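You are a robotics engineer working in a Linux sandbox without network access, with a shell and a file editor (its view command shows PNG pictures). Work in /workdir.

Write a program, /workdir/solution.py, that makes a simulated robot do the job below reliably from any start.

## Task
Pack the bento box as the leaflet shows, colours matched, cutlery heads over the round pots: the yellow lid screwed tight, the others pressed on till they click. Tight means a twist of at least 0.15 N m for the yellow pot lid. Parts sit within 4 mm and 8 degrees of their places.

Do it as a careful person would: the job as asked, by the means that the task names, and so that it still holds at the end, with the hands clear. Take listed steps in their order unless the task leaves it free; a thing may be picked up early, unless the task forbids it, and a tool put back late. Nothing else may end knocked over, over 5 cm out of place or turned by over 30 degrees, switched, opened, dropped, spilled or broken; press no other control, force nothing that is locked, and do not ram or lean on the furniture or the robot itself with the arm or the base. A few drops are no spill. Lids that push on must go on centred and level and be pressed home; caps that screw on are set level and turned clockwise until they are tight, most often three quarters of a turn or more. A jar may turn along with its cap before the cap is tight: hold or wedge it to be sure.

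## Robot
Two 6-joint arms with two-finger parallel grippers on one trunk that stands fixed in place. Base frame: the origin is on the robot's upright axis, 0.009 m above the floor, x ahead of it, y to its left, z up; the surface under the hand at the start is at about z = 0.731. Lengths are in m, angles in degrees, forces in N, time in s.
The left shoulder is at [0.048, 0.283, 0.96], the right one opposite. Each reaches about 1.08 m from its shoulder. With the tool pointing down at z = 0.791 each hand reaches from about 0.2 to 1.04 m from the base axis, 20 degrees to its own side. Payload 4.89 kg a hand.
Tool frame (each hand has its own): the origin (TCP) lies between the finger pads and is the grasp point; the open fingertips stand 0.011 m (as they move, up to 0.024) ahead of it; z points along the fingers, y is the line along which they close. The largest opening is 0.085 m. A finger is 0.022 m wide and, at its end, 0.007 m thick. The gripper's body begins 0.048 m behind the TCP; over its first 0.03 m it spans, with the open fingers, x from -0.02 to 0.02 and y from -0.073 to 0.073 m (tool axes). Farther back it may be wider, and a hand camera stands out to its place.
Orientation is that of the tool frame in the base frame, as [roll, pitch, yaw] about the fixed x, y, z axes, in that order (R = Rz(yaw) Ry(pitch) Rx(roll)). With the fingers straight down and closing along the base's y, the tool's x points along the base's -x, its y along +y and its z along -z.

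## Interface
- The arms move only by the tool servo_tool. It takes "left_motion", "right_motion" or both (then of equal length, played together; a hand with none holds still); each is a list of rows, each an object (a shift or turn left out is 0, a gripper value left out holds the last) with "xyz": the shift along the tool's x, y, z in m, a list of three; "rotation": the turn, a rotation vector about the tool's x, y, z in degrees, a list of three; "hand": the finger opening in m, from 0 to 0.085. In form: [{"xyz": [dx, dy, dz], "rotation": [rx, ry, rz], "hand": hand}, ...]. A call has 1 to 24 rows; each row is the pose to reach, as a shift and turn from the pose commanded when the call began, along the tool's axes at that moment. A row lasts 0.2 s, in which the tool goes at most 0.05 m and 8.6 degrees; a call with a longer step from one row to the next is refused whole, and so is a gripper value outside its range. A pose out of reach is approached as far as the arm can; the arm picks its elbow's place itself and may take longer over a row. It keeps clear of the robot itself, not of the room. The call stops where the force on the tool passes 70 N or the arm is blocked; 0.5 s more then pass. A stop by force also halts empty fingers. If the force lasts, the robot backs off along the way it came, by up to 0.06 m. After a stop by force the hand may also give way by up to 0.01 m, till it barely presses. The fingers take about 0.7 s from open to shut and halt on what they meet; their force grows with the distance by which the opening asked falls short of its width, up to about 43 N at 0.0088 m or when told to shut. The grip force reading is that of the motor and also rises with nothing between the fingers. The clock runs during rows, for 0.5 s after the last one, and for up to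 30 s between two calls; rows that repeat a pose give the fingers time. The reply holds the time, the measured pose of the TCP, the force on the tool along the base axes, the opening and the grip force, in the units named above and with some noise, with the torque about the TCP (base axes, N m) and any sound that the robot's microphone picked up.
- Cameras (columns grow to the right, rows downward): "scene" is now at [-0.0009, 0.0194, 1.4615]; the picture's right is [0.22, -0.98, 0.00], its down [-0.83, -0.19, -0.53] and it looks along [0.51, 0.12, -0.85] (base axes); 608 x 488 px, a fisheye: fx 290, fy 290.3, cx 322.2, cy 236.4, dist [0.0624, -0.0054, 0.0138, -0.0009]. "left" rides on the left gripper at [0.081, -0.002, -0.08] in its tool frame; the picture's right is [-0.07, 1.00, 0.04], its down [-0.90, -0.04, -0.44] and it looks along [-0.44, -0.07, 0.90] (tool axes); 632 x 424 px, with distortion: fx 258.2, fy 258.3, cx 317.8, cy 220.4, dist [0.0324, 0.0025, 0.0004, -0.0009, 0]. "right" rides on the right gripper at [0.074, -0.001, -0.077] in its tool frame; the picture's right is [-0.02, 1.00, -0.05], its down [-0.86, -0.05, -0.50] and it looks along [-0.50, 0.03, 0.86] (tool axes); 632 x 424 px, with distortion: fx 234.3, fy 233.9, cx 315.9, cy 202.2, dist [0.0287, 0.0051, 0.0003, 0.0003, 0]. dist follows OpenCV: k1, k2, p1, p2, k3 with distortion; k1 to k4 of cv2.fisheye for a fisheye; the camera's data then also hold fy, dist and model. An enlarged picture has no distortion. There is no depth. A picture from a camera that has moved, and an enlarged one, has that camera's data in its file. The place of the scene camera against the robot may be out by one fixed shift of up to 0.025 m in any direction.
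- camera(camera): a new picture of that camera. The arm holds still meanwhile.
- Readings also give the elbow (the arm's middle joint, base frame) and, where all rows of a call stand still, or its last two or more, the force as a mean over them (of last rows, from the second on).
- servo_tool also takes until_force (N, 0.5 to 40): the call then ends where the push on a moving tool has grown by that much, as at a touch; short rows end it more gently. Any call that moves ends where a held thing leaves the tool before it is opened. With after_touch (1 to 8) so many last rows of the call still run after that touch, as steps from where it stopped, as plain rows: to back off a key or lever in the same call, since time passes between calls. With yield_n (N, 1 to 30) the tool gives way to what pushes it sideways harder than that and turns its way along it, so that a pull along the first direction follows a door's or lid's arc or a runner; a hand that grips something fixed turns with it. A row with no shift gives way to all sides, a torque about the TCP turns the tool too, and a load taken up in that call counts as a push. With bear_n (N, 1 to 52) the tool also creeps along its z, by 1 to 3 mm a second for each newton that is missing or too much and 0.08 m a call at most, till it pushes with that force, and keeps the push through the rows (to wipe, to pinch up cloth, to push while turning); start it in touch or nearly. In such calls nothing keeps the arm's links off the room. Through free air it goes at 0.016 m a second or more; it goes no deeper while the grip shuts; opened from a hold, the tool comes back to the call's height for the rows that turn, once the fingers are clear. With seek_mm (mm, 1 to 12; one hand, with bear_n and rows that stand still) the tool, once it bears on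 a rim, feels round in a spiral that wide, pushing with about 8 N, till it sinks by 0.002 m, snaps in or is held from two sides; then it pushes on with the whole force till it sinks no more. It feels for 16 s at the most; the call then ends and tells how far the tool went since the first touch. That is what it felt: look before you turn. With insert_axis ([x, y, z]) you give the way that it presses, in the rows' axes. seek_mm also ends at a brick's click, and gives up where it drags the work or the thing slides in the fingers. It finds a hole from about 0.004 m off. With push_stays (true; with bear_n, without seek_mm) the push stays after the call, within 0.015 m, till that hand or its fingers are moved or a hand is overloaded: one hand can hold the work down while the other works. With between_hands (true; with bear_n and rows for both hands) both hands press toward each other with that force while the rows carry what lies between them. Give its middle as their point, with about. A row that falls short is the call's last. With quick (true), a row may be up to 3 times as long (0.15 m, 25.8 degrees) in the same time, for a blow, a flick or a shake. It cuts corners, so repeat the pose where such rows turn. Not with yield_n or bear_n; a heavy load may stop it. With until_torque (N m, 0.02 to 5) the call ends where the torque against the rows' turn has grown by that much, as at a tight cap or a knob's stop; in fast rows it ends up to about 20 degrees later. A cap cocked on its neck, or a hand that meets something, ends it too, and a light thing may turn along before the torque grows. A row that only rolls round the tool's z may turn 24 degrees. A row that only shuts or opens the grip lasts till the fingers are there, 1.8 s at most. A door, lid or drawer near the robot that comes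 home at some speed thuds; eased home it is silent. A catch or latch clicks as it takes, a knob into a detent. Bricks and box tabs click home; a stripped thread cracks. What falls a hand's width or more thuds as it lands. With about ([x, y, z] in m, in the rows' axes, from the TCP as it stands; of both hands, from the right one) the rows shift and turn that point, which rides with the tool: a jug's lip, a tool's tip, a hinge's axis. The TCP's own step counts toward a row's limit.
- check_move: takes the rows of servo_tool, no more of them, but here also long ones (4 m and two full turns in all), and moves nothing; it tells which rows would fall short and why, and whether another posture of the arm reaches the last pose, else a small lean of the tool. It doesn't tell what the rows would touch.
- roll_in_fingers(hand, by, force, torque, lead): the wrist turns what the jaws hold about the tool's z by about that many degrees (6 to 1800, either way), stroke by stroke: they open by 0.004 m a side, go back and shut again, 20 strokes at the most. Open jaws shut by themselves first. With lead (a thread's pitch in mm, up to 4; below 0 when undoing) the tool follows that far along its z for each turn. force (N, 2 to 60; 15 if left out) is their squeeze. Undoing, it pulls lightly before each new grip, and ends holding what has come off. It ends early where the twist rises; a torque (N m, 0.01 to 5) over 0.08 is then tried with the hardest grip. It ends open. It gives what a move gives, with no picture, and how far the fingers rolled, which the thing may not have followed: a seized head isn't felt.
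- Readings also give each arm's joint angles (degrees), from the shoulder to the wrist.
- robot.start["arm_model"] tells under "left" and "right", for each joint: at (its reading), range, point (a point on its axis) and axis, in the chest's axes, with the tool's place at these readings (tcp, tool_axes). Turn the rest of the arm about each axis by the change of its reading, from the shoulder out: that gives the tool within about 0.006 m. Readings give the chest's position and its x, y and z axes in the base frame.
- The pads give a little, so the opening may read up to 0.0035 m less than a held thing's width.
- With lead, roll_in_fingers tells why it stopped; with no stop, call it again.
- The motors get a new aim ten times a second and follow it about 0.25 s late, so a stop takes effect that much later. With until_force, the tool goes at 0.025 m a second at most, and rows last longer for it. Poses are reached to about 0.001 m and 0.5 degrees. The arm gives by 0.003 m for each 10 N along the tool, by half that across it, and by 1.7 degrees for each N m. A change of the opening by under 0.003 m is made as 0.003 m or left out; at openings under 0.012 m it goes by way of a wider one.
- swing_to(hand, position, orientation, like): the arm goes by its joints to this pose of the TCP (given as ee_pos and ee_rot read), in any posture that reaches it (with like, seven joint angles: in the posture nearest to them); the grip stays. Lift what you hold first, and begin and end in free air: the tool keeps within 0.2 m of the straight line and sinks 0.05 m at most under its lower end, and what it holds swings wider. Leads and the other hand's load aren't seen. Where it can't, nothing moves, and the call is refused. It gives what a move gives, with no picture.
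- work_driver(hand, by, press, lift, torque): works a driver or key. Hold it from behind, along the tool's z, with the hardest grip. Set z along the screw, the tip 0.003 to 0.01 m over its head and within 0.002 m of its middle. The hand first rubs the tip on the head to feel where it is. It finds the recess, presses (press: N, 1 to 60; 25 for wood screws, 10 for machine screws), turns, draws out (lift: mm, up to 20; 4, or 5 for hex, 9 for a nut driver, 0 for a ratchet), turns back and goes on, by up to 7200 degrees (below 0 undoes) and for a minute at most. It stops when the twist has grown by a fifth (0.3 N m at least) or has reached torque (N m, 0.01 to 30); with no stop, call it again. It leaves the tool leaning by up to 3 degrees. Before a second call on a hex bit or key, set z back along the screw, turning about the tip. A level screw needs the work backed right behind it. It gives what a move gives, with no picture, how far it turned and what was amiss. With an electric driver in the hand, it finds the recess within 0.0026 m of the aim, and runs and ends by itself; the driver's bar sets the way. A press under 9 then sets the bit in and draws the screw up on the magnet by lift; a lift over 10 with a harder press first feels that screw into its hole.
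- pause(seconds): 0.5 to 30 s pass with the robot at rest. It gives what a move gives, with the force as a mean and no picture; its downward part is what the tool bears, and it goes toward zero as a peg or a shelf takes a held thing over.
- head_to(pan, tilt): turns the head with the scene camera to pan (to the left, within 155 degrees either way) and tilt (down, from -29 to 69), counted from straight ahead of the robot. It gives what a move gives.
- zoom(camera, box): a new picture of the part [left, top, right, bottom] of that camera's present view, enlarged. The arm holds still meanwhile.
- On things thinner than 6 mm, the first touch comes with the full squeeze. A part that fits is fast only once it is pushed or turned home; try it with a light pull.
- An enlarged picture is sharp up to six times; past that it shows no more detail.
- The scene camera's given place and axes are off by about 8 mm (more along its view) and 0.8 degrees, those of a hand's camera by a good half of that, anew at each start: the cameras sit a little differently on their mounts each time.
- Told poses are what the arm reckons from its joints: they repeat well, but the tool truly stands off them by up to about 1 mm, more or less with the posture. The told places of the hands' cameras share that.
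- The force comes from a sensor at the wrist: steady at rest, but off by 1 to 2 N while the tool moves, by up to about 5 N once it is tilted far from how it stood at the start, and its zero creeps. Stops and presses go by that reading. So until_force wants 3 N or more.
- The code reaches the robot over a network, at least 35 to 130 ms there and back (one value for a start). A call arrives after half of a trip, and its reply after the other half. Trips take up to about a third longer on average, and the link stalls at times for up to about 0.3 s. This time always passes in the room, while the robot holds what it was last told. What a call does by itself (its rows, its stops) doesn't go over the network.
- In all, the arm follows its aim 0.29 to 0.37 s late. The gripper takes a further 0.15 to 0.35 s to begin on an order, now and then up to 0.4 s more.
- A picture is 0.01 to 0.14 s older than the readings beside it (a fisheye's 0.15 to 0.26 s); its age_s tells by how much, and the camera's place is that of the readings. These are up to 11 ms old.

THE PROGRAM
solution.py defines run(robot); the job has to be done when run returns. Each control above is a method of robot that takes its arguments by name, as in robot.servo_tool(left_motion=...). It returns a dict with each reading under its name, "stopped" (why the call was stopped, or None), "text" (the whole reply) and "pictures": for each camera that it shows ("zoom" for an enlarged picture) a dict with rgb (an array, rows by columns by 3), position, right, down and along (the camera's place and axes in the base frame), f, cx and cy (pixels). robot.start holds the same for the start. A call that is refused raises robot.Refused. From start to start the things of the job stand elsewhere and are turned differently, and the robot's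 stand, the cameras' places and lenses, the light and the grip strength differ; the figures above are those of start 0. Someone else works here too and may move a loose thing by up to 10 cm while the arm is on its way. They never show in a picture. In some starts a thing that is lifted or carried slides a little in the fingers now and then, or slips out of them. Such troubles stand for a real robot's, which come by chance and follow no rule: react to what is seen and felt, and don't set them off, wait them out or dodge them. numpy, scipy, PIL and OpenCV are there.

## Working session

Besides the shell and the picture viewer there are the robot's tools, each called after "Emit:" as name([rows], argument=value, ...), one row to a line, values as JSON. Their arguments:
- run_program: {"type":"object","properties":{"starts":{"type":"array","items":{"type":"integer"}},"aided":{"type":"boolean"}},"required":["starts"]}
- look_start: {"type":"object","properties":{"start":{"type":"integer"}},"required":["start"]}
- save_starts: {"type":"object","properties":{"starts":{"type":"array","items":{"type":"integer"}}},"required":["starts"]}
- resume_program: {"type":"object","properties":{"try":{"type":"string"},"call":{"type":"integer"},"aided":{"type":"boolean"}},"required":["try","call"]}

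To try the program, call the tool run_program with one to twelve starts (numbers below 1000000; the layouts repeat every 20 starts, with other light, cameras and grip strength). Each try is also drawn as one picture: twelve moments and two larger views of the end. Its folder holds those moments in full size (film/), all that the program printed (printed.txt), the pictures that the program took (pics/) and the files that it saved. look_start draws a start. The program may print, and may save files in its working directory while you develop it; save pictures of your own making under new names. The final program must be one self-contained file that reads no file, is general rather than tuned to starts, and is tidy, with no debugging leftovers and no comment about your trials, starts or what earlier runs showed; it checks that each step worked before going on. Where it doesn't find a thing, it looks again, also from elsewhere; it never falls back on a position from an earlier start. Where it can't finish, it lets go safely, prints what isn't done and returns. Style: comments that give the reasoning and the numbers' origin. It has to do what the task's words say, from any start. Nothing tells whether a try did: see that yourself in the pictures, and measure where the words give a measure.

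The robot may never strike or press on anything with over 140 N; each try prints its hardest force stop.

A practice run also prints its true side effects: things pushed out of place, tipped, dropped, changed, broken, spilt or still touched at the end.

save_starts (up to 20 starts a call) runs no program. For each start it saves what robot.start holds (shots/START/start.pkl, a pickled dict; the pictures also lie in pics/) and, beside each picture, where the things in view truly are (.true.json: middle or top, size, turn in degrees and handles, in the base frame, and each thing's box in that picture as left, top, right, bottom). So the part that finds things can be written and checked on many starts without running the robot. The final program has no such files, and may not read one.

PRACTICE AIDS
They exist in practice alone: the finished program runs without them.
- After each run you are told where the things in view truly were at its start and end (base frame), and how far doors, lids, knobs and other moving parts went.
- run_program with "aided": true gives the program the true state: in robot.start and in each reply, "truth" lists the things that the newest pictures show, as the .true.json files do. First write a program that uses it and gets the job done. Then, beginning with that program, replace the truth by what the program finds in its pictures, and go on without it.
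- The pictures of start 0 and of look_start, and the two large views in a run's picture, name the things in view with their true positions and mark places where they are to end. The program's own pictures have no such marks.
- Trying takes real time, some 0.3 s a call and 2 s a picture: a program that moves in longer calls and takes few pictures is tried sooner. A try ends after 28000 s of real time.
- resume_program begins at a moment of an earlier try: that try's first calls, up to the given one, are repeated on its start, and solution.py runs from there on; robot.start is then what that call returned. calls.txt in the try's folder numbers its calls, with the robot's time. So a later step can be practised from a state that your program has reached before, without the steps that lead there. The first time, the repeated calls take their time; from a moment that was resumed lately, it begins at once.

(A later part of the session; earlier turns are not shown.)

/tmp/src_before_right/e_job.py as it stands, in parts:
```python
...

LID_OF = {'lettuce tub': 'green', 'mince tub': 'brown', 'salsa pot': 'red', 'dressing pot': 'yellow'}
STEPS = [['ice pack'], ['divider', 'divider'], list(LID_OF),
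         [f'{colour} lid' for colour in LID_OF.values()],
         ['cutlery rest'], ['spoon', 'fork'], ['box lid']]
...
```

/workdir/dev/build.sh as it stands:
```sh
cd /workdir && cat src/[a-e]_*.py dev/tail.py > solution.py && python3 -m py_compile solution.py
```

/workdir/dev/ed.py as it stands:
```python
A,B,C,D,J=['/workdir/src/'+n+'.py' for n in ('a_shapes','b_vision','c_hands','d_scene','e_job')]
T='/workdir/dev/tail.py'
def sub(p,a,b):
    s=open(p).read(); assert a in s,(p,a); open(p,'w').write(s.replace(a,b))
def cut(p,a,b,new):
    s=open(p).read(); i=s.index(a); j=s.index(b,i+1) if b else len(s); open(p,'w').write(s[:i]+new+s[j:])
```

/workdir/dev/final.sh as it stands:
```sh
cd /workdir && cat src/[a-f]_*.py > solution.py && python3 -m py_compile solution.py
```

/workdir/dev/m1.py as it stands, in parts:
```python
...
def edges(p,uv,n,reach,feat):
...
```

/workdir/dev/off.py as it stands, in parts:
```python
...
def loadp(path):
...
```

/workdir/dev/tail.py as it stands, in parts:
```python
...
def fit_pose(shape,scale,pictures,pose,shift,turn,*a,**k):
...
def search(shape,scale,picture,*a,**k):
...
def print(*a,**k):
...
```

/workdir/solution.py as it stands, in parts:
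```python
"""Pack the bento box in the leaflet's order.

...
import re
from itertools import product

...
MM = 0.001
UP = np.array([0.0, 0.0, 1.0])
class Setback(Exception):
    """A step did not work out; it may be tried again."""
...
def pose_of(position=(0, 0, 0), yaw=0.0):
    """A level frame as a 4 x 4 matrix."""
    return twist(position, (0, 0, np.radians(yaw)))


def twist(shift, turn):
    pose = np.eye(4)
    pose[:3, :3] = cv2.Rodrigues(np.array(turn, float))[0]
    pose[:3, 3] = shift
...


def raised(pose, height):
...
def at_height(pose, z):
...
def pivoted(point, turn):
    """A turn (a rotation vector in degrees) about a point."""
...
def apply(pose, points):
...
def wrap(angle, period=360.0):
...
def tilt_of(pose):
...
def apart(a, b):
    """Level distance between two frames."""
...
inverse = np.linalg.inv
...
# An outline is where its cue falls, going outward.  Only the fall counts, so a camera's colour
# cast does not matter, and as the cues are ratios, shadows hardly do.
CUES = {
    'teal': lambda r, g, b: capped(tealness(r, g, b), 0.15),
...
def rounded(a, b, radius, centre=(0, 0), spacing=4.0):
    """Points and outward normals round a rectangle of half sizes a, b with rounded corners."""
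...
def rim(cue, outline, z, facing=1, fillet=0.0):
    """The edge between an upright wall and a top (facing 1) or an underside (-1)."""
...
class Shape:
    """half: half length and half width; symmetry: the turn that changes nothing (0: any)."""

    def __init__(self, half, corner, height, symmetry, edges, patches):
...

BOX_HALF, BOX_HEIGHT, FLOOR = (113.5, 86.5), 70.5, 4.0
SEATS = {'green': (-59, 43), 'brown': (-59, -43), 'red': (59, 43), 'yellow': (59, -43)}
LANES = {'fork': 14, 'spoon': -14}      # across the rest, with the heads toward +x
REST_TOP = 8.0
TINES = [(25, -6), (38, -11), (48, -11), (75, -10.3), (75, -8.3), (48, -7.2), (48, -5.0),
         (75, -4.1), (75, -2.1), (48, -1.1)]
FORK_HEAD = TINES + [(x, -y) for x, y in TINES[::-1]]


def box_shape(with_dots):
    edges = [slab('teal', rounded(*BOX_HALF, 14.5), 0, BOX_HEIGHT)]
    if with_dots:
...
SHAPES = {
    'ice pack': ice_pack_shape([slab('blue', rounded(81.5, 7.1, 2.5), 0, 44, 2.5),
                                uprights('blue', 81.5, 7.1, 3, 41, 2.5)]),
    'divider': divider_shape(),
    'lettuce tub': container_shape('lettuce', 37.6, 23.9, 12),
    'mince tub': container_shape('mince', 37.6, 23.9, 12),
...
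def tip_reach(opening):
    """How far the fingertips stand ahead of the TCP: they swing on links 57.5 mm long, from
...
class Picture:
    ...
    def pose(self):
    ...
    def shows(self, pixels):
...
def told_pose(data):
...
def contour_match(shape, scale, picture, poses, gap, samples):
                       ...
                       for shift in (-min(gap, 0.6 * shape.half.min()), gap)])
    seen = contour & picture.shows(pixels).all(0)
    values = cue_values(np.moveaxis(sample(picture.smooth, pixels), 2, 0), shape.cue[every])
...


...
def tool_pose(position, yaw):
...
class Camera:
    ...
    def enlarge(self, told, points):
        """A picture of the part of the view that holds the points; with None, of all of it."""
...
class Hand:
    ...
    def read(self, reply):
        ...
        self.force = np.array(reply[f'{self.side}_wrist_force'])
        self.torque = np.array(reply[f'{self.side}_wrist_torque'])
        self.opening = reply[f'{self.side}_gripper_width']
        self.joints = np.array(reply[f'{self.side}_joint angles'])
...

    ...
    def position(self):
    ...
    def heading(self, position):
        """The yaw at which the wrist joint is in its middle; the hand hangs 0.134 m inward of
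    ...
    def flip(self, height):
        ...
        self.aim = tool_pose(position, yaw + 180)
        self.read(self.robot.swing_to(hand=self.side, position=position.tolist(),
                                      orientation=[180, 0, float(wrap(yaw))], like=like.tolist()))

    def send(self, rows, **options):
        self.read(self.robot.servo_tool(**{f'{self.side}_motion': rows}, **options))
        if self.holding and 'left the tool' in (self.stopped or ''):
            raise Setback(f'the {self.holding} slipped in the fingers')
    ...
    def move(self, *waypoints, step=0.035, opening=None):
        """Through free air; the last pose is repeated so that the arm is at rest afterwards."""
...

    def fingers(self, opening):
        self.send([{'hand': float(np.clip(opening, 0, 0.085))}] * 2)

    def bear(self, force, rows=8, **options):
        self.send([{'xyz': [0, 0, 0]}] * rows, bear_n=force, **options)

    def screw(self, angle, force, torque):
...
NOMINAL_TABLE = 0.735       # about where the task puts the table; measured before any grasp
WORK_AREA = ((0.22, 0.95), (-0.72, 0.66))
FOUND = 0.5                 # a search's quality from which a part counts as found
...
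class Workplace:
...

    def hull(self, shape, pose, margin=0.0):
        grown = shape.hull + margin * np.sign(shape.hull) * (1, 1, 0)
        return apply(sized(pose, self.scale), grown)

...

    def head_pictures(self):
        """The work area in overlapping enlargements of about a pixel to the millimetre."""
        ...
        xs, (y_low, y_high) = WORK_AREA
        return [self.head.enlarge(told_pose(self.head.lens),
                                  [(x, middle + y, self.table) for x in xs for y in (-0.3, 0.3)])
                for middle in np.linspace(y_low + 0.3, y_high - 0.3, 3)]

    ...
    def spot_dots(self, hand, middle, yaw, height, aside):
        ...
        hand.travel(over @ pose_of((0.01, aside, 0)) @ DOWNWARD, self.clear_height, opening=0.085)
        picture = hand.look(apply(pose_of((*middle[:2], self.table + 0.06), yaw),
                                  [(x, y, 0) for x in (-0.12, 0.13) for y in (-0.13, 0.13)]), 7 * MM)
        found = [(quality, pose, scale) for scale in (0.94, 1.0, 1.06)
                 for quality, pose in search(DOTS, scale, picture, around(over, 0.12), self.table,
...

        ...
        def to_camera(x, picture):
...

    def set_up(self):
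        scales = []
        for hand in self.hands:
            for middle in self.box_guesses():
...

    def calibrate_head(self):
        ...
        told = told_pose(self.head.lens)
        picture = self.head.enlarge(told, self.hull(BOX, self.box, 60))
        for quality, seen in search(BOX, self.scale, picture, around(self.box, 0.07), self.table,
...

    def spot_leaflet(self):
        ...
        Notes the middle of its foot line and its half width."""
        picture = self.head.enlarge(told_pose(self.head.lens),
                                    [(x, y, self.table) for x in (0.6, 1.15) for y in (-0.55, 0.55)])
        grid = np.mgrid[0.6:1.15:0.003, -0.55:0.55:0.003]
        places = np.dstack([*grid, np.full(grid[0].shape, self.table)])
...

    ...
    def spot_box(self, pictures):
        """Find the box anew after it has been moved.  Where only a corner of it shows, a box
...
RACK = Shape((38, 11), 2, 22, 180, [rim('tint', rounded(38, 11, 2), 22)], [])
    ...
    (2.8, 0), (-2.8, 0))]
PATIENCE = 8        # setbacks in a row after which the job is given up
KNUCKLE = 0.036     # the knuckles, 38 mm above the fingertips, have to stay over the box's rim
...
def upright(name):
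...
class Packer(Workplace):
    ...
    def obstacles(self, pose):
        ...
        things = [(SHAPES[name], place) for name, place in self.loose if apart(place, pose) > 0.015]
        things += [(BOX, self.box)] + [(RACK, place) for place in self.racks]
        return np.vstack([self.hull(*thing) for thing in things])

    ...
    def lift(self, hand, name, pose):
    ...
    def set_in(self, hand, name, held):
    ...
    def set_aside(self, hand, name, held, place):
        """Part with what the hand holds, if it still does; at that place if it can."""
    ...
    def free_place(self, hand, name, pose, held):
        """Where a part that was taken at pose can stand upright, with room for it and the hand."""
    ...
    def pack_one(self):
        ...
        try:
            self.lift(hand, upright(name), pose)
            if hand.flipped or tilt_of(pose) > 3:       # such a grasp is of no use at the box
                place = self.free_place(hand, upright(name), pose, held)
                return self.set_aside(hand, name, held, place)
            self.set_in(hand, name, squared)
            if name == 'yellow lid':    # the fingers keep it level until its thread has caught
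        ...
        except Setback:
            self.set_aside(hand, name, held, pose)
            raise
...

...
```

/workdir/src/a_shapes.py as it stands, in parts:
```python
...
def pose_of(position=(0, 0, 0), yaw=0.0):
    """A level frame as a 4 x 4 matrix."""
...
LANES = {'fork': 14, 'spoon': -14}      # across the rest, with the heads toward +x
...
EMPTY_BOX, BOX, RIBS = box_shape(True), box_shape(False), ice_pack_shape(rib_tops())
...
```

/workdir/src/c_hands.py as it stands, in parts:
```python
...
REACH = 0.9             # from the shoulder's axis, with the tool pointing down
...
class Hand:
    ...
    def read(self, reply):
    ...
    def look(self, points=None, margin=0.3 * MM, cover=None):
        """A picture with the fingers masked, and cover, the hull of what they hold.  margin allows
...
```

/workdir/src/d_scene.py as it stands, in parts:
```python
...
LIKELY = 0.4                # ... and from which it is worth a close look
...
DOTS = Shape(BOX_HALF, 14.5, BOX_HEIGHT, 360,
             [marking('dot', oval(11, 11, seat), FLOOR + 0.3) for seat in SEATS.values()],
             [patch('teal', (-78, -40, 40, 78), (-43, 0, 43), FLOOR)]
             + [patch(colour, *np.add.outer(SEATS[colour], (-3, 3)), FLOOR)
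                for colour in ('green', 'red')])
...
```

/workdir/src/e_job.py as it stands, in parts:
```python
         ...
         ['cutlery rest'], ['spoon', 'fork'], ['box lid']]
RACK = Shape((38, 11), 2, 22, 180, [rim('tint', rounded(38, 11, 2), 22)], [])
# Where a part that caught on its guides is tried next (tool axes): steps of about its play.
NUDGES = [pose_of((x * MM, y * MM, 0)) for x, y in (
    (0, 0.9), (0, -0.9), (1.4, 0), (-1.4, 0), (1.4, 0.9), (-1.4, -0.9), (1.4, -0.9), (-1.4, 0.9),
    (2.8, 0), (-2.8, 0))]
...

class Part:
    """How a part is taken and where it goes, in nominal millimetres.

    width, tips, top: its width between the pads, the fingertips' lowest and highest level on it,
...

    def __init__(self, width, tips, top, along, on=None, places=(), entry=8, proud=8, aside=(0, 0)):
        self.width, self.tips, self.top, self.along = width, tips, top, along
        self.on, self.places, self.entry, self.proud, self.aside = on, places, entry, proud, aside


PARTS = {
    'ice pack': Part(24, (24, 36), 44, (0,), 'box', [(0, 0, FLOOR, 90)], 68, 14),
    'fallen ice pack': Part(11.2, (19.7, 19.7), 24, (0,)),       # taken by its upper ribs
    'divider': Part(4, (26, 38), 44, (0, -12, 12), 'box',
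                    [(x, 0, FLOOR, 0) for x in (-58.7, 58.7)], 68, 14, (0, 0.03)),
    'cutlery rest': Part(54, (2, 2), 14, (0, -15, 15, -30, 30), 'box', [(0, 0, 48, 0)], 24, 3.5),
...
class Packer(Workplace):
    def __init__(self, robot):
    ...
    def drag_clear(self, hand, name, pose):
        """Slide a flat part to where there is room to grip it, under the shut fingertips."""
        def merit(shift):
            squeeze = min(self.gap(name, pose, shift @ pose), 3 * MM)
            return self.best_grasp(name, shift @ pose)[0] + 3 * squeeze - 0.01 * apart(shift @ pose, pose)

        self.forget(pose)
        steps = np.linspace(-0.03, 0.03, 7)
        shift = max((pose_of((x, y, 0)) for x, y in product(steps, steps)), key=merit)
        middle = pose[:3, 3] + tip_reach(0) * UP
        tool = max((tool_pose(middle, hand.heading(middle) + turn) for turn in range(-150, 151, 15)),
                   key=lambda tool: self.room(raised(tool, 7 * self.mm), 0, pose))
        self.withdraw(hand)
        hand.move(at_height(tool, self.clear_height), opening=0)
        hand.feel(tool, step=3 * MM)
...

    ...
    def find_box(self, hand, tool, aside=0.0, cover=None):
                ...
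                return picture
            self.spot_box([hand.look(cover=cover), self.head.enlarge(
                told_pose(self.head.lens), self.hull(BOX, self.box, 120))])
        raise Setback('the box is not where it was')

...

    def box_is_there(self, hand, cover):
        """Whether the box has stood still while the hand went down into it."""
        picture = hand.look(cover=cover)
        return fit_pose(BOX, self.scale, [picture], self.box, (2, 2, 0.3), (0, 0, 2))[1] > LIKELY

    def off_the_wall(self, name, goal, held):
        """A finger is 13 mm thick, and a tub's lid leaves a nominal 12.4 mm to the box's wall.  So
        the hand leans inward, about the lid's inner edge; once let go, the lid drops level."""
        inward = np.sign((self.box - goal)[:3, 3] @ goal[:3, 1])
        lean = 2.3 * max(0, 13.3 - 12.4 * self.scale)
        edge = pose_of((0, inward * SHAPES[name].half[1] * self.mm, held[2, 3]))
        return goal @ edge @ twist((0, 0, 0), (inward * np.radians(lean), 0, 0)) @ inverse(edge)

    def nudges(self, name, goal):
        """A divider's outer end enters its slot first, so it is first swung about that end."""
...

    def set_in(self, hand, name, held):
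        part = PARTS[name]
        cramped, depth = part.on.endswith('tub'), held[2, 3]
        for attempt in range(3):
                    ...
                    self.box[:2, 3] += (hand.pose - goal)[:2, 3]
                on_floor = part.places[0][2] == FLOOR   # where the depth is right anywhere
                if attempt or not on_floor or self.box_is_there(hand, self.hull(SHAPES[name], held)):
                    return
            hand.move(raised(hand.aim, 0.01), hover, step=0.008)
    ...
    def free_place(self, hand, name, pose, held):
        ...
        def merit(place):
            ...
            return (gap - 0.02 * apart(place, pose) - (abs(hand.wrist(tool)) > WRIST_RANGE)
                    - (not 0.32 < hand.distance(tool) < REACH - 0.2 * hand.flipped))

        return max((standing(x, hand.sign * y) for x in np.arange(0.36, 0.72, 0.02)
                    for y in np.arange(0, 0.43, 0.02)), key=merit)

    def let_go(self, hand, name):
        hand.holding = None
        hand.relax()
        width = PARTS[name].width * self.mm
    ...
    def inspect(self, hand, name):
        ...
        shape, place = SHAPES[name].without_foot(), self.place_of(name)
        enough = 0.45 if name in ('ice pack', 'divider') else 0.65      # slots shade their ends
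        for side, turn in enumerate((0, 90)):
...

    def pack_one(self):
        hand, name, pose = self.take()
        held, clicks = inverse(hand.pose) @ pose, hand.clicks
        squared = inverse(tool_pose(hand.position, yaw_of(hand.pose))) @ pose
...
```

View /tmp/m2.png

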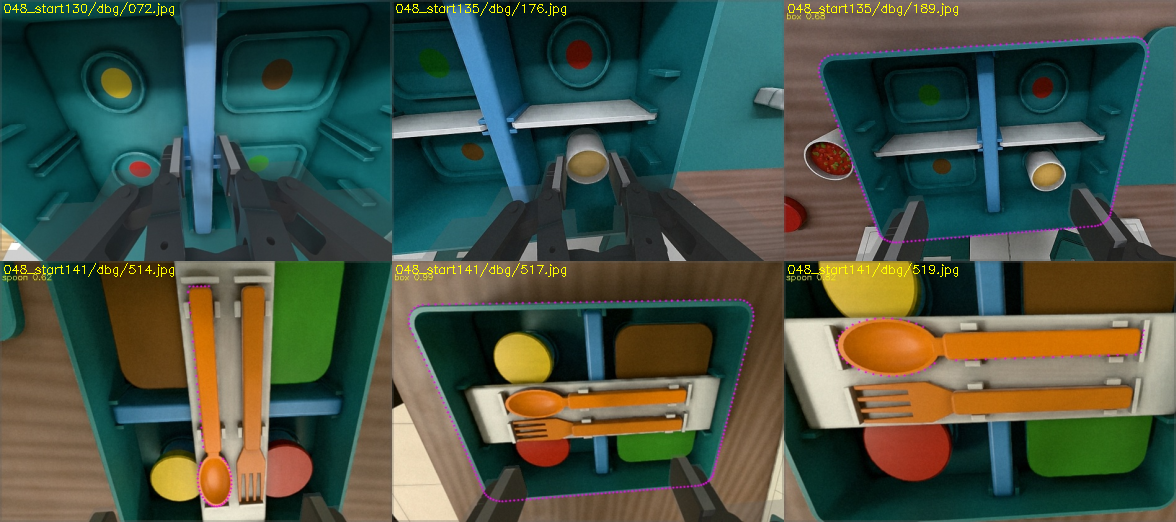

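```bash
cd /workdir; grep "^26[01] \|^25[5-9] " runs/048_start130/detail.txt | cut -c1-30,120-330 | head -4; python3 - <<'E'
exec(open('/workdir/dev/ed.py').read())
cut(J,"        picture = hand.look(cover=cover)\n        return fit_pose(BOX","    def off_the_wall","""        picture = hand.look(cover=cover)
        self.hide_packed([picture])
        return any(fit_pose(shape, self.scale, [picture], self.box, (2, 2, 0.3), (0, 0, 2))[1]
                   > LIKELY for shape in (BOX, DOTS))

""")
sub(J,"enough = 0.45 if name in ('ice pack', 'divider') else 0.65      # slots shade their ends","enough = 0.45 if name in ('ice pack', 'divider', *LANES) else 0.65     # guides shade these")
sub(J,"< REACH - 0.2 * hand.flipped))","< (FLIPPED_REACH if hand.flipped else REACH)))")
sub(J,"np.arange(0.36, 0.72, 0.02)","np.arange(0.32, 0.72, 0.02)")
sub(C,"CREEP = ","FLIPPED_REACH = 0.46    # ... and with the wrist flipped, where a joint meets its end sooner\nCREEP = ")
E
sh dev/build.sh; cat > dev/there.py <<'E'
exec(open('/workdir/dev/off.py').read())
import re
rs=np.random.RandomState(0); fp=[];tp=[]
for d in sorted(glob.glob('/workdir/runs/048_start*')):
    L=open(d+'/detail.txt').read(); sc=float(re.search(r'^scale ([\d.]+)',L,re.M)[1])
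    for m in re.finditer(r'(\d+) fit box_is_there box ([\d.]+)',L):
        p=loadp(f'{d}/dbg/{int(m[1]):03d}.pkl'); po=p.D['fits'][0][2]
        f=lambda po:[fit_pose(s,sc,[p],po,(2,2,.3),(0,0,2))[1] for s in (BOX,DOTS)]
        tp.append(f(po))
        for k in range(3):
            a=rs.rand()*6.28; fp.append(f(pose_of(rs.uniform(.02,.08)*np.array((np.cos(a),np.sin(a),0)))@po))
tp,fp=np.array(tp),np.array(fp); print('true',np.sort(tp.max(1))[:8].round(2),'false',(fp>0.4).mean(0).round(3))
E
python3 dev/there.py
```

```text
255 r feel<put_down<set_aside .00 0.06 0.00] w 51.2/21 
256 r feel<put_down<set_aside .01 0.13 0.01] w 51.2/22 
257 r feel<put_down<set_aside 3 0.01 0.00] w 51.2/21 stopped in row 5 (
258 r fingers<let_go<set_aside3/0 
true [0.52 0.69 0.81 0.9  0.91 0.92 0.95 0.96] false [0.149 0.018]
```

```bash
cd /workdir; python3 - <<'E'
exec(open('/workdir/dev/ed.py').read())
# Refusals become setbacks, so that what is held is set down
sub(C,'''        self.read(self.robot.swing_to(hand=self.side, position=position.tolist(),
                                      orientation=[180, 0, float(wrap(yaw))], like=like.tolist()))

    def send(self, rows, **options):
        self.read(self.robot.servo_tool(**{f'{self.side}_motion': rows}, **options))
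''','''        self.order(self.robot.swing_to, hand=self.side, position=position.tolist(),
                   orientation=[180, 0, float(wrap(yaw))], like=like.tolist())

    def order(self, control, **arguments):
        try:
            self.read(control(**arguments))
        except self.robot.Refused as refusal:
            self.aim = self.pose
            raise Setback(f'a move of the {self.side} hand was refused: {refusal}') from refusal

    def send(self, rows, **options):
        self.order(self.robot.servo_tool, **{f'{self.side}_motion': rows}, **options)
''')
sub(J,'''        things += [(BOX, self.box)] + [(RACK, place) for place in self.racks]
''','''        things += [(SHAPES[name], self.box @ place) for name, place in self.packed.items()]
        things += [(BOX, self.box)] + [(RACK, place) for place in self.racks]
''')
cut(J,'''        try:
            self.lift(hand, upright''','''            self.set_in(''','''        fallback = pose
        try:
            self.lift(hand, upright(name), pose)
            if hand.flipped or tilt_of(pose) > 3:       # such a grasp is of no use at the box
                fallback = self.free_place(hand, upright(name), pose, held)
                raise Setback(f'the {name} has to be set down for another grasp')
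''')
sub(J,"self.set_aside(hand, name, held, pose)","self.set_aside(hand, name, held, fallback)")
sub(J,"PATIENCE = 8        #","PATIENCE = 12       #")
E
sh dev/final.sh; awk 'length>100 {print FNR": "length}' solution.py | tr '\n' ' '; python3 -m pyflakes solution.py 2>&1 | head; python3 - <<'E'
import re,ast
s=open('/workdir/solution.py').read(); t=ast.parse(s)
names=set()
for n in ast.walk(t):
    if isinstance(n,(ast.FunctionDef,ast.ClassDef)): names.add(n.name)
    if isinstance(n,ast.Attribute) and isinstance(n.ctx,ast.Store): names.add(n.attr)
    if isinstance(n,ast.Name) and isinstance(n.ctx,ast.Store): names.add(n.id)
print([n for n in names if len(re.findall(r'\b'+n+r'\b',s))<2])
print([n for n in ('torque','force','joints','stopped','mount','lens','corner','along','side') if len(re.findall(r'\.'+n+r'\b',s))<2])
E
awk 'length>100' solution.py; sh dev/build.sh
```

```text
612: 101 985: 101 1093: 101 1418: 106 1424: 101 1492: 102 1604: 102 1627: 101 1747: 101 
python3.13: No module named pyflakes
[]
['torque']
    pixels = np.array([picture.pixels((points + shift * across) @ to_camera[:, :3, :3].swapaxes(1, 2)
                                  [(x, y, 0) for x in (-0.12, 0.13) for y in (-0.13, 0.13)]), 7 * MM)
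                                    [(x, y, self.table) for x in (0.6, 1.15) for y in (-0.55, 0.55)])
            return self.best_grasp(name, shift @ pose)[0] + 3 * squeeze - 0.01 * apart(shift @ pose, pose)
        tool = max((tool_pose(middle, hand.heading(middle) + turn) for turn in range(-150, 151, 15)),
        goals = [self.box @ self.place_of(name) @ pose_of(yaw=turn) @ inverse(held) for turn in turns]
        end = inverse(goal) @ self.box @ self.in_frame(109 * np.sign(self.place_of(name)[0, 3]), 0, 0)
                if attempt or not on_floor or self.box_is_there(hand, self.hull(SHAPES[name], held)):
            hand.move(above @ pose_of((shape.half[side] * self.mm - hand.mount[0, 3] - 0.012, 0, 0)))
```

```bash
cd /workdir; cat > /tmp/e5.py <<'E'
exec(open('/workdir/dev/ed.py').read())
cut(A,'"""Pack the bento','import re','''"""Pack the bento box in the leaflet's order: ice pack, dividers, containers, their lids, cutlery
rest, cutlery, box lid.

All parts share one scale factor, so each is described once, in nominal millimetres.  The hand
cameras are calibrated on the box, which also gives that factor and the table's height.  A part
is found by its colours, and its outline is then fitted to the picture's edges.  The seats and
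slots leave about 0.7 mm of play, so the held part and its place are both measured again, by the
same camera, just before it goes in.

Every step is checked by depth, sound or picture.  One that fails raises a Setback: what is held
is set down, and the part is looked for and taken anew.

Poses are 4 x 4 matrices in the base frame; lengths are in metres and angles in degrees, unless
they are said to be otherwise.
"""
''')
sub(A,'''def twist(shift, turn):
''','''def twist(shift, turn):
    """A shift and a turn, the latter as a rotation vector in radians."""
''')
sub(A,'''    """A level frame as a 4 x 4 matrix."""''','''    """A level frame."""''')
sub(A,'''# cast does not matter, and as the cues are ratios, shadows hardly do.
''','''# cast does not matter, and as the cues are ratios, shadows hardly do.  They are scaled so that a
# clear edge falls by about 0.25, and the cameras' grain by under 0.05.
''')
sub(A,'''    """half: half length and half width; symmetry: the turn that changes nothing (0: any)."""
''','''    """How a thing looks: its edges, and patches of its colours.

    half: half length and half width; corner: the radius of its corners; symmetry: the turn that
    changes nothing (0: any).
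    """
''')
cut(A,"BOX_HALF, BOX_HEIGHT, FLOOR =","FORK_HEAD =",'''BOX_HALF, BOX_HEIGHT, FLOOR = (113.5, 86.5), 70.5, 4.0
# The coloured dots on the box's floor: tubs at -x, round pots at +x.
SEATS = {'green': (-59, 43), 'brown': (-59, -43), 'red': (59, 43), 'yellow': (59, -43)}
# The leaflet's colours, for each container's dot and lid.
COLOUR_OF = {'lettuce tub': 'green', 'mince tub': 'brown',
             'salsa pot': 'red', 'dressing pot': 'yellow'}
LANES = {'fork': 14, 'spoon': -14}      # as printed on the rest, with the heads toward +x
REST_TOP = 8.0
TINES = [(25, -6), (38, -11), (48, -11), (75, -10.3), (75, -8.3), (48, -7.2), (48, -5.0),
         (75, -4.1), (75, -2.1), (48, -1.1)]
''')
sub(A,'''LID_OF = {'lettuce tub': 'green', 'mince tub': 'brown',
          'salsa pot': 'red', 'dressing pot': 'yellow'}
''','')
sub(A,'LID_OF','COLOUR_OF'); sub(J,'LID_OF','COLOUR_OF')
cut(B,"    pixels = np.array([picture.pixels((points + shift","    seen = contour & picture.shows(pixels).all","""    turns, shifts = to_camera[:, :3, :3].swapaxes(1, 2), to_camera[:, None, :3, 3]
    pixels = np.array([picture.pixels((points + out * across) @ turns + shifts)
                       for out in (-min(gap, 0.6 * shape.half.min()), gap)])
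""")
sub(C,"        self.torque = np.array(reply[f'{self.side}_wrist_torque'])\n","")
sub(C,"    def fingers(self, opening):\n",'''    def fingers(self, opening):
        """The second row covers the gripper's delay."""
''')
sub(C,"    def bear(self, force, rows=8, **options):\n",'''    def bear(self, force, rows=8, **options):
        """Press along the fingers, standing still."""
''')
cut(D,"        picture = hand.look(apply(pose_of((*middle","        found = [(quality, pose, scale)","""        corners = [(x, y, 0.06 - height) for x in (-0.12, 0.13) for y in (-0.13, 0.13)]
        picture = hand.look(apply(over, corners), margin=7 * MM)
""")
cut(D,"""        picture = self.head.enlarge(told_pose(self.head.lens),
                                    [(x, y, self.table) for x in (0.6""","        grid = np.mgrid[0.6","""        picture = self.head_picture(list(product((0.6, 1.15), (-0.55, 0.55), [self.table])))
""")
cut(D,"        return [self.head.enlarge(told_pose(self.head.lens),","                for middle in np.linspace","""        return [self.head_picture(list(product(xs, (middle - 0.3, middle + 0.3), [self.table])))
""")
sub(D,"    def head_pictures(self):","""    def head_picture(self, points):
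        return self.head.enlarge(told_pose(self.head.lens), points)

    def head_pictures(self):""")
sub(D,"picture = self.head.enlarge(told, self.hull(BOX, self.box, 60))","picture = self.head_picture(self.hull(BOX, self.box, 60))")
sub(J,"""            self.spot_box([hand.look(cover=cover), self.head.enlarge(
                told_pose(self.head.lens), self.hull(BOX, self.box, 120))])
""","""            self.spot_box([hand.look(cover=cover),
                           self.head_picture(self.hull(BOX, self.box, 120))])
""")
sub(D,"WORK_AREA = ((0.22, 0.95), (-0.72, 0.66))","WORK_AREA = ((0.22, 0.95), (-0.72, 0.66))       # x and y: the table within the hands' reach")
sub(D,"    def hull(self, shape, pose, margin=0.0):\n",'''    def hull(self, shape, pose, margin=0.0):
        """Points round a thing's foot and top, margin mm further out."""
''')
sub(D,"    def set_up(self):\n",'''    def set_up(self):
        """Calibrate the cameras, and see where everything lies."""
''')
sub(J,"""    def __init__(self, width, tips, top, along, on=None, places=(), entry=8, proud=8, aside=(0, 0)):
        self.width, self.tips, self.top, self.along = width, tips, top, along
        self.on, self.places, self.entry, self.proud, self.aside = on, places, entry, proud, aside
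""","""    width: float
    tips: tuple
    top: float
    along: tuple
    on: str = 'table'
    places: list = ()
    entry: float = 8
    proud: float = 8
    aside: tuple = (0, 0)
""")
sub(J,"class Part:","@dataclass\nclass Part:")
sub(A,"from itertools","from dataclasses import dataclass\nfrom itertools")
cut(J,"""        def merit(shift):
            squeeze""","        self.withdraw(hand)\n        hand.move(at_height(tool, self.clear_height), opening=0)","""        def merit(shift):
            place = shift @ pose
            gap = min(self.gap(name, pose, place), 3 * MM)
            return self.best_grasp(name, place)[0] + 3 * gap - 0.01 * apart(place, pose)

        self.forget(pose)
        steps = np.linspace(-0.03, 0.03, 7)
        shift = max((pose_of((x, y, 0)) for x, y in product(steps, steps)), key=merit)
        middle = pose[:3, 3] + tip_reach(0) * UP
        tools = [tool_pose(middle, hand.heading(middle) + turn) for turn in range(-150, 151, 15)]
        tool = max(tools, key=lambda tool: self.room(raised(tool, 7 * self.mm), 0, pose))
""")
sub(J,"""        goals = [self.box @ self.place_of(name) @ pose_of(yaw=turn) @ inverse(held) for turn in turns]
""","""        place = self.box @ self.place_of(name)
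        goals = [place @ pose_of(yaw=turn) @ inverse(held) for turn in turns]
""")
cut(J,"        end = inverse(goal) @ self.box @ self.in_frame(109","    def set_in","""        place = self.place_of(name)
        end = (np.sign(place[0, 3]) * SHAPES[name].half[0] * self.mm, 0, 0)
        end = apply(inverse(goal) @ self.box @ place, end)
        return [pivoted(end, (0, 0, turn)) for turn in (-0.5, 0.5)] + NUDGES

""")
sub(J,"""                on_floor = part.places[0][2] == FLOOR   # where the depth is right anywhere
                if attempt or not on_floor or self.box_is_there(hand, self.hull(SHAPES[name], held)):
""","""                on_floor = part.places[0][2] == FLOOR   # where the depth is right anywhere
                if attempt or not on_floor or self.box_is_there(hand, name, held):
""")
sub(J,"def box_is_there(self, hand, cover):","def box_is_there(self, hand, name, held):")
sub(J,"""        picture = hand.look(cover=cover)
        self.hide_packed""","""        picture = hand.look(cover=self.hull(SHAPES[name], held))
        self.hide_packed""")
cut(J,"        edge = pose_of((0, inward","    def nudges","""        edge = (0, inward * SHAPES[name].half[1] * self.mm, held[2, 3])
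        return goal @ pivoted(edge, (inward * lean, 0, 0))

""")
sub(J,"""            hand.move(above @ pose_of((shape.half[side] * self.mm - hand.mount[0, 3] - 0.012, 0, 0)))
""","""            back = shape.half[side] * self.mm - hand.mount[0, 3] - 0.012    # camera over its end
            hand.move(above @ pose_of((back, 0, 0)))
""")
sub(J,"    def set_in(self, hand, name, held):\n",'''    def set_in(self, hand, name, held):
        """Bring the held part into its place; the fingers stay shut."""
''')
sub(J,"    def pack_one(self):\n",'''    def pack_one(self):
        """Pack one part of the present step."""
''')
sub(J,"    def let_go(self, hand, name):\n",'''    def let_go(self, hand, name):
        """Open by the gripper's least step, as there is little room in the box."""
''')
sub(J,"RACK = Shape((38, 11), 2, 22, 180, [rim('tint', rounded(38, 11, 2), 22)], [])","# What stays standing of the dividers' rack, round the place of each divider that has been taken.\nRACK = Shape((38, 11), 2, 22, 180, [rim('tint', rounded(38, 11, 2), 22)], [])")
sub(J,'''    """How a part is taken and where it goes, in nominal millimetres.
''','''    """How a part is taken and where it goes, in nominal millimetres.  The places are those of the
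    box's dots and slots and of the print on the rest; the levels add up from the parts' heights.
''')
E
python3 /tmp/e5.py; sh dev/final.sh; awk 'length>100' solution.py; python3 -c "
import importlib.util as u
s=u.spec_from_file_location('x','/workdir/solution.py'); m=u.module_from_spec(s); s.loader.exec_module(m); print(m.PARTS['fork'])
exec(open('/workdir/solution.py').read(),{'__name__':'zzz'})"; sh dev/build.sh; sed -n '/def best_grasp/,/def hide_packed/p;/def take/,/def before_leaflet/p;/def pack_one/,$p' src/e_job.py
```

```text
Part(width=12, tips=(2.5, 4), top=9, along=(-22, -10, -38), on='cutlery rest', places=[(-0.3, 14, 8.0, 0)], entry=8, proud=1.3, aside=(0.035, 0))
    def best_grasp(self, name, pose):
        """(merit, hand, tool pose, opening) of the grasp with the most room."""
        part, shape = PARTS[name], SHAPES[name]
        width = part.width * self.mm
        over_rim = self.table + BOX_HEIGHT * self.mm - KNUCKLE - pose[2, 3]
        low, high = np.multiply(part.tips, self.mm)
        if name in COLOUR_OF:
            low = max(low, over_rim - FLOOR * self.mm)
        tips = [low, np.clip(over_rim, low, high)]
        hand = self.hand_for(pose)
        grasps = []
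        # The camera allows the hand a lean of 30 degrees toward it and 60 away from it, which
        # makes the quarter turn that sets a fallen part upright.
        fallen = 'fallen' in name
        lean = pivoted((0.011, 0, tip_reach(width)), (0, -30 * fallen, 0))
        turns = range(-180, 180, shape.symmetry if fallen else 180 if shape.symmetry else 15)
        for along, tip, turn in product(part.along, tips, turns):
            grip = tool_pose((along * self.mm, 0, tip + tip_reach(width)), turn) @ lean
            tools = [pose @ grip]
            if shape.symmetry == 360 and not fallen:
                tools.append(self.box @ self.place_of(name) @ grip)
            # A camera on the robot's side stays clear of the leaflet.
            cost = (MM * (part.along.index(along) + tips.index(tip))
                    + 2 * MM * (yaw_of(tools[0]) / 180) ** 2
                    + 3 * MM * hand.is_near(tools[0]) + (hand.distance(tools[0]) > REACH)
                    + sum(abs(wrap(hand.wrist(tool) + 180 * (hand.is_near(tool) != hand.flipped)))
                          > WRIST_RANGE for tool in tools)
                    + 10 * MM * sum(apart(tool, tools[0]) < 4 * MM
                                    and abs(turn_between(tool, tools[0])[2]) < 20
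                                    for tool in self.failed_grasps))
            for play in (0.012, 0.007) if width > 0.01 else (0.012,):
                merit = min(self.room(tools[0], width + play, pose), 0.005) + 0.3 * play - cost
                grasps.append((merit, hand, tools[0], width + play))
        return max(grasps, key=lambda grasp: grasp[0])

    def hide_packed(self, pictures):
    def take(self):
        """Grip one of this step's parts.  Returns the hand, the part's name and its pose."""
        name, pose, (_, hand, tool, opening), high_view = self.approach()
        shape, top = SHAPES[name], pose[2, 3] + PARTS[name].top * self.mm
        hover = backed(tool, (top - tool[2, 3]) / -tool[2, 2] + tip_reach(opening) + 4 * MM)
        hand.move(at_height(hover, self.clear_height), opening=opening)
        met = hand.feel(hover, step=5 * MM)
        low_view = hand.look(self.hull(shape, pose, 12))
        seen, support = fit_standing(shape, self.scale, [low_view], pose, rise=0)
        if support < LIKELY or apart(seen, pose) > 4 * MM:
            self.doubt(name, pose, 'is no longer where it was seen')
        # A part that has fallen may stand on something; two views give its level within 2 mm.
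        level = fit_standing(shape, self.scale, [high_view, low_view], seen, rise=5)[0]
        if abs(level - seen)[2, 3] > 3 * MM:
            seen = level
        tool = pose_of((seen - pose)[:3, 3]) @ tool
        if met or hand.feel(tool, step=3 * MM) or not self.grips(hand, name):
            self.failed_grasps.append(tool)
            hand.fingers(opening)
            if top < self.table + 15 * self.mm and self.room(tool, opening, pose) < 2 * MM:
                self.drag_clear(hand, name, pose)
            raise Setback(f'the fingers did not get round the {name}')
        self.forget(pose)
        if name == 'divider':
            self.racks.append(at_height(seen, self.table))
        if not shape.symmetry:
            seen[:3, :3] = (tool @ DOWNWARD)[:3, :3]
        if 'fallen' in name:        # its top is the side toward the camera
            size = sized(np.eye(4), self.scale)
            seen = seen @ pose_of(yaw=180 * (seen[:3, 0] @ tool[:3, 0] < 0))
            seen = seen @ size @ shape.stance @ inverse(size)
        return hand, name, seen

    def lift(self, hand, name, pose):
        above = raised(hand.aim, self.carry_height - self.hull(SHAPES[name], pose)[:, 2].min())
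        hand.rise(0.02, step=0.006)
        hand.move(above, self.before_leaflet(name, above), step=0.015)

    def before_leaflet(self, name, tool):
    def pack_one(self):
        """Pack one part of the present step."""
        hand, name, pose = self.take()
        held, clicks = inverse(hand.pose) @ pose, hand.clicks
        squared = inverse(tool_pose(hand.position, yaw_of(hand.pose))) @ pose
        squared[1, 3], squared[:3, :3] = 0, squared[:3, :3].round()     # as the pads leave it
        fallback = pose
        try:
            self.lift(hand, upright(name), pose)
            if hand.flipped or tilt_of(pose) > 3:       # such a grasp is of no use at the box
                fallback = self.free_place(hand, upright(name), pose, held)
                raise Setback(f'the {name} has to be set down for another grasp')
            self.set_in(hand, name, squared)
            if name == 'yellow lid':    # the fingers keep it level until its thread has caught
                hand.screw(48, 8, 0.15)
        except Setback:
            self.set_aside(hand, name, held, fallback)
            raise
        self.let_go(hand, name)
        if name == 'yellow lid':
            self.screw_tight(hand)
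        elif name.endswith('lid'):
            self.press_home(hand, name, clicks)
        self.inspect(hand, name)
        self.to_do[0].remove(name)
        self.to_do = [step for step in self.to_do if step]

    def pack(self):
        setbacks = 0
        while self.to_do:
            try:
                self.pack_one()
                setbacks = 0
            except Setback as setback:
                setbacks += 1
                if setbacks == PATIENCE:
                    raise
                print(f'{setback}; trying again')
                for hand in self.hands:
                    self.withdraw(hand)
                if setbacks % 3 == 0:       # so that everything is looked for afresh
                    self.loose = []
```

```bash
cd /workdir && ls runs | tail -12 && cat dev/build.sh dev/final.sh && wc -l src/*.py && cat src/f_run.py
```

```text
044_start68
045_start68
046_start31
047_start34
048_start130
048_start131
048_start134
048_start135
048_start136
048_start139
048_start141
048_start146
cd /workdir && cat src/[a-e]_*.py dev/tail.py > solution.py && python3 -m py_compile solution.py
cd /workdir && cat src/[a-f]_*.py > solution.py && python3 -m py_compile solution.py
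  406 src/a_shapes.py
  290 src/b_vision.py
  209 src/c_hands.py
  284 src/d_scene.py
  653 src/e_job.py
   15 src/f_run.py
 1857 total


def run(robot):
    packer = Packer(robot)
    try:
        packer.set_up()
        packer.pack()
        print('The bento box is packed and shut.')
    except (Setback, robot.Refused) as reason:
        print(f"Giving up: {reason}.  Not done: {', '.join(sum(packer.to_do, []))}.")
    for hand in packer.hands:
        try:
            packer.park(hand)
        except (Setback, robot.Refused) as reason:
            print(f'The {hand.side} hand is not parked: {reason}.')
```

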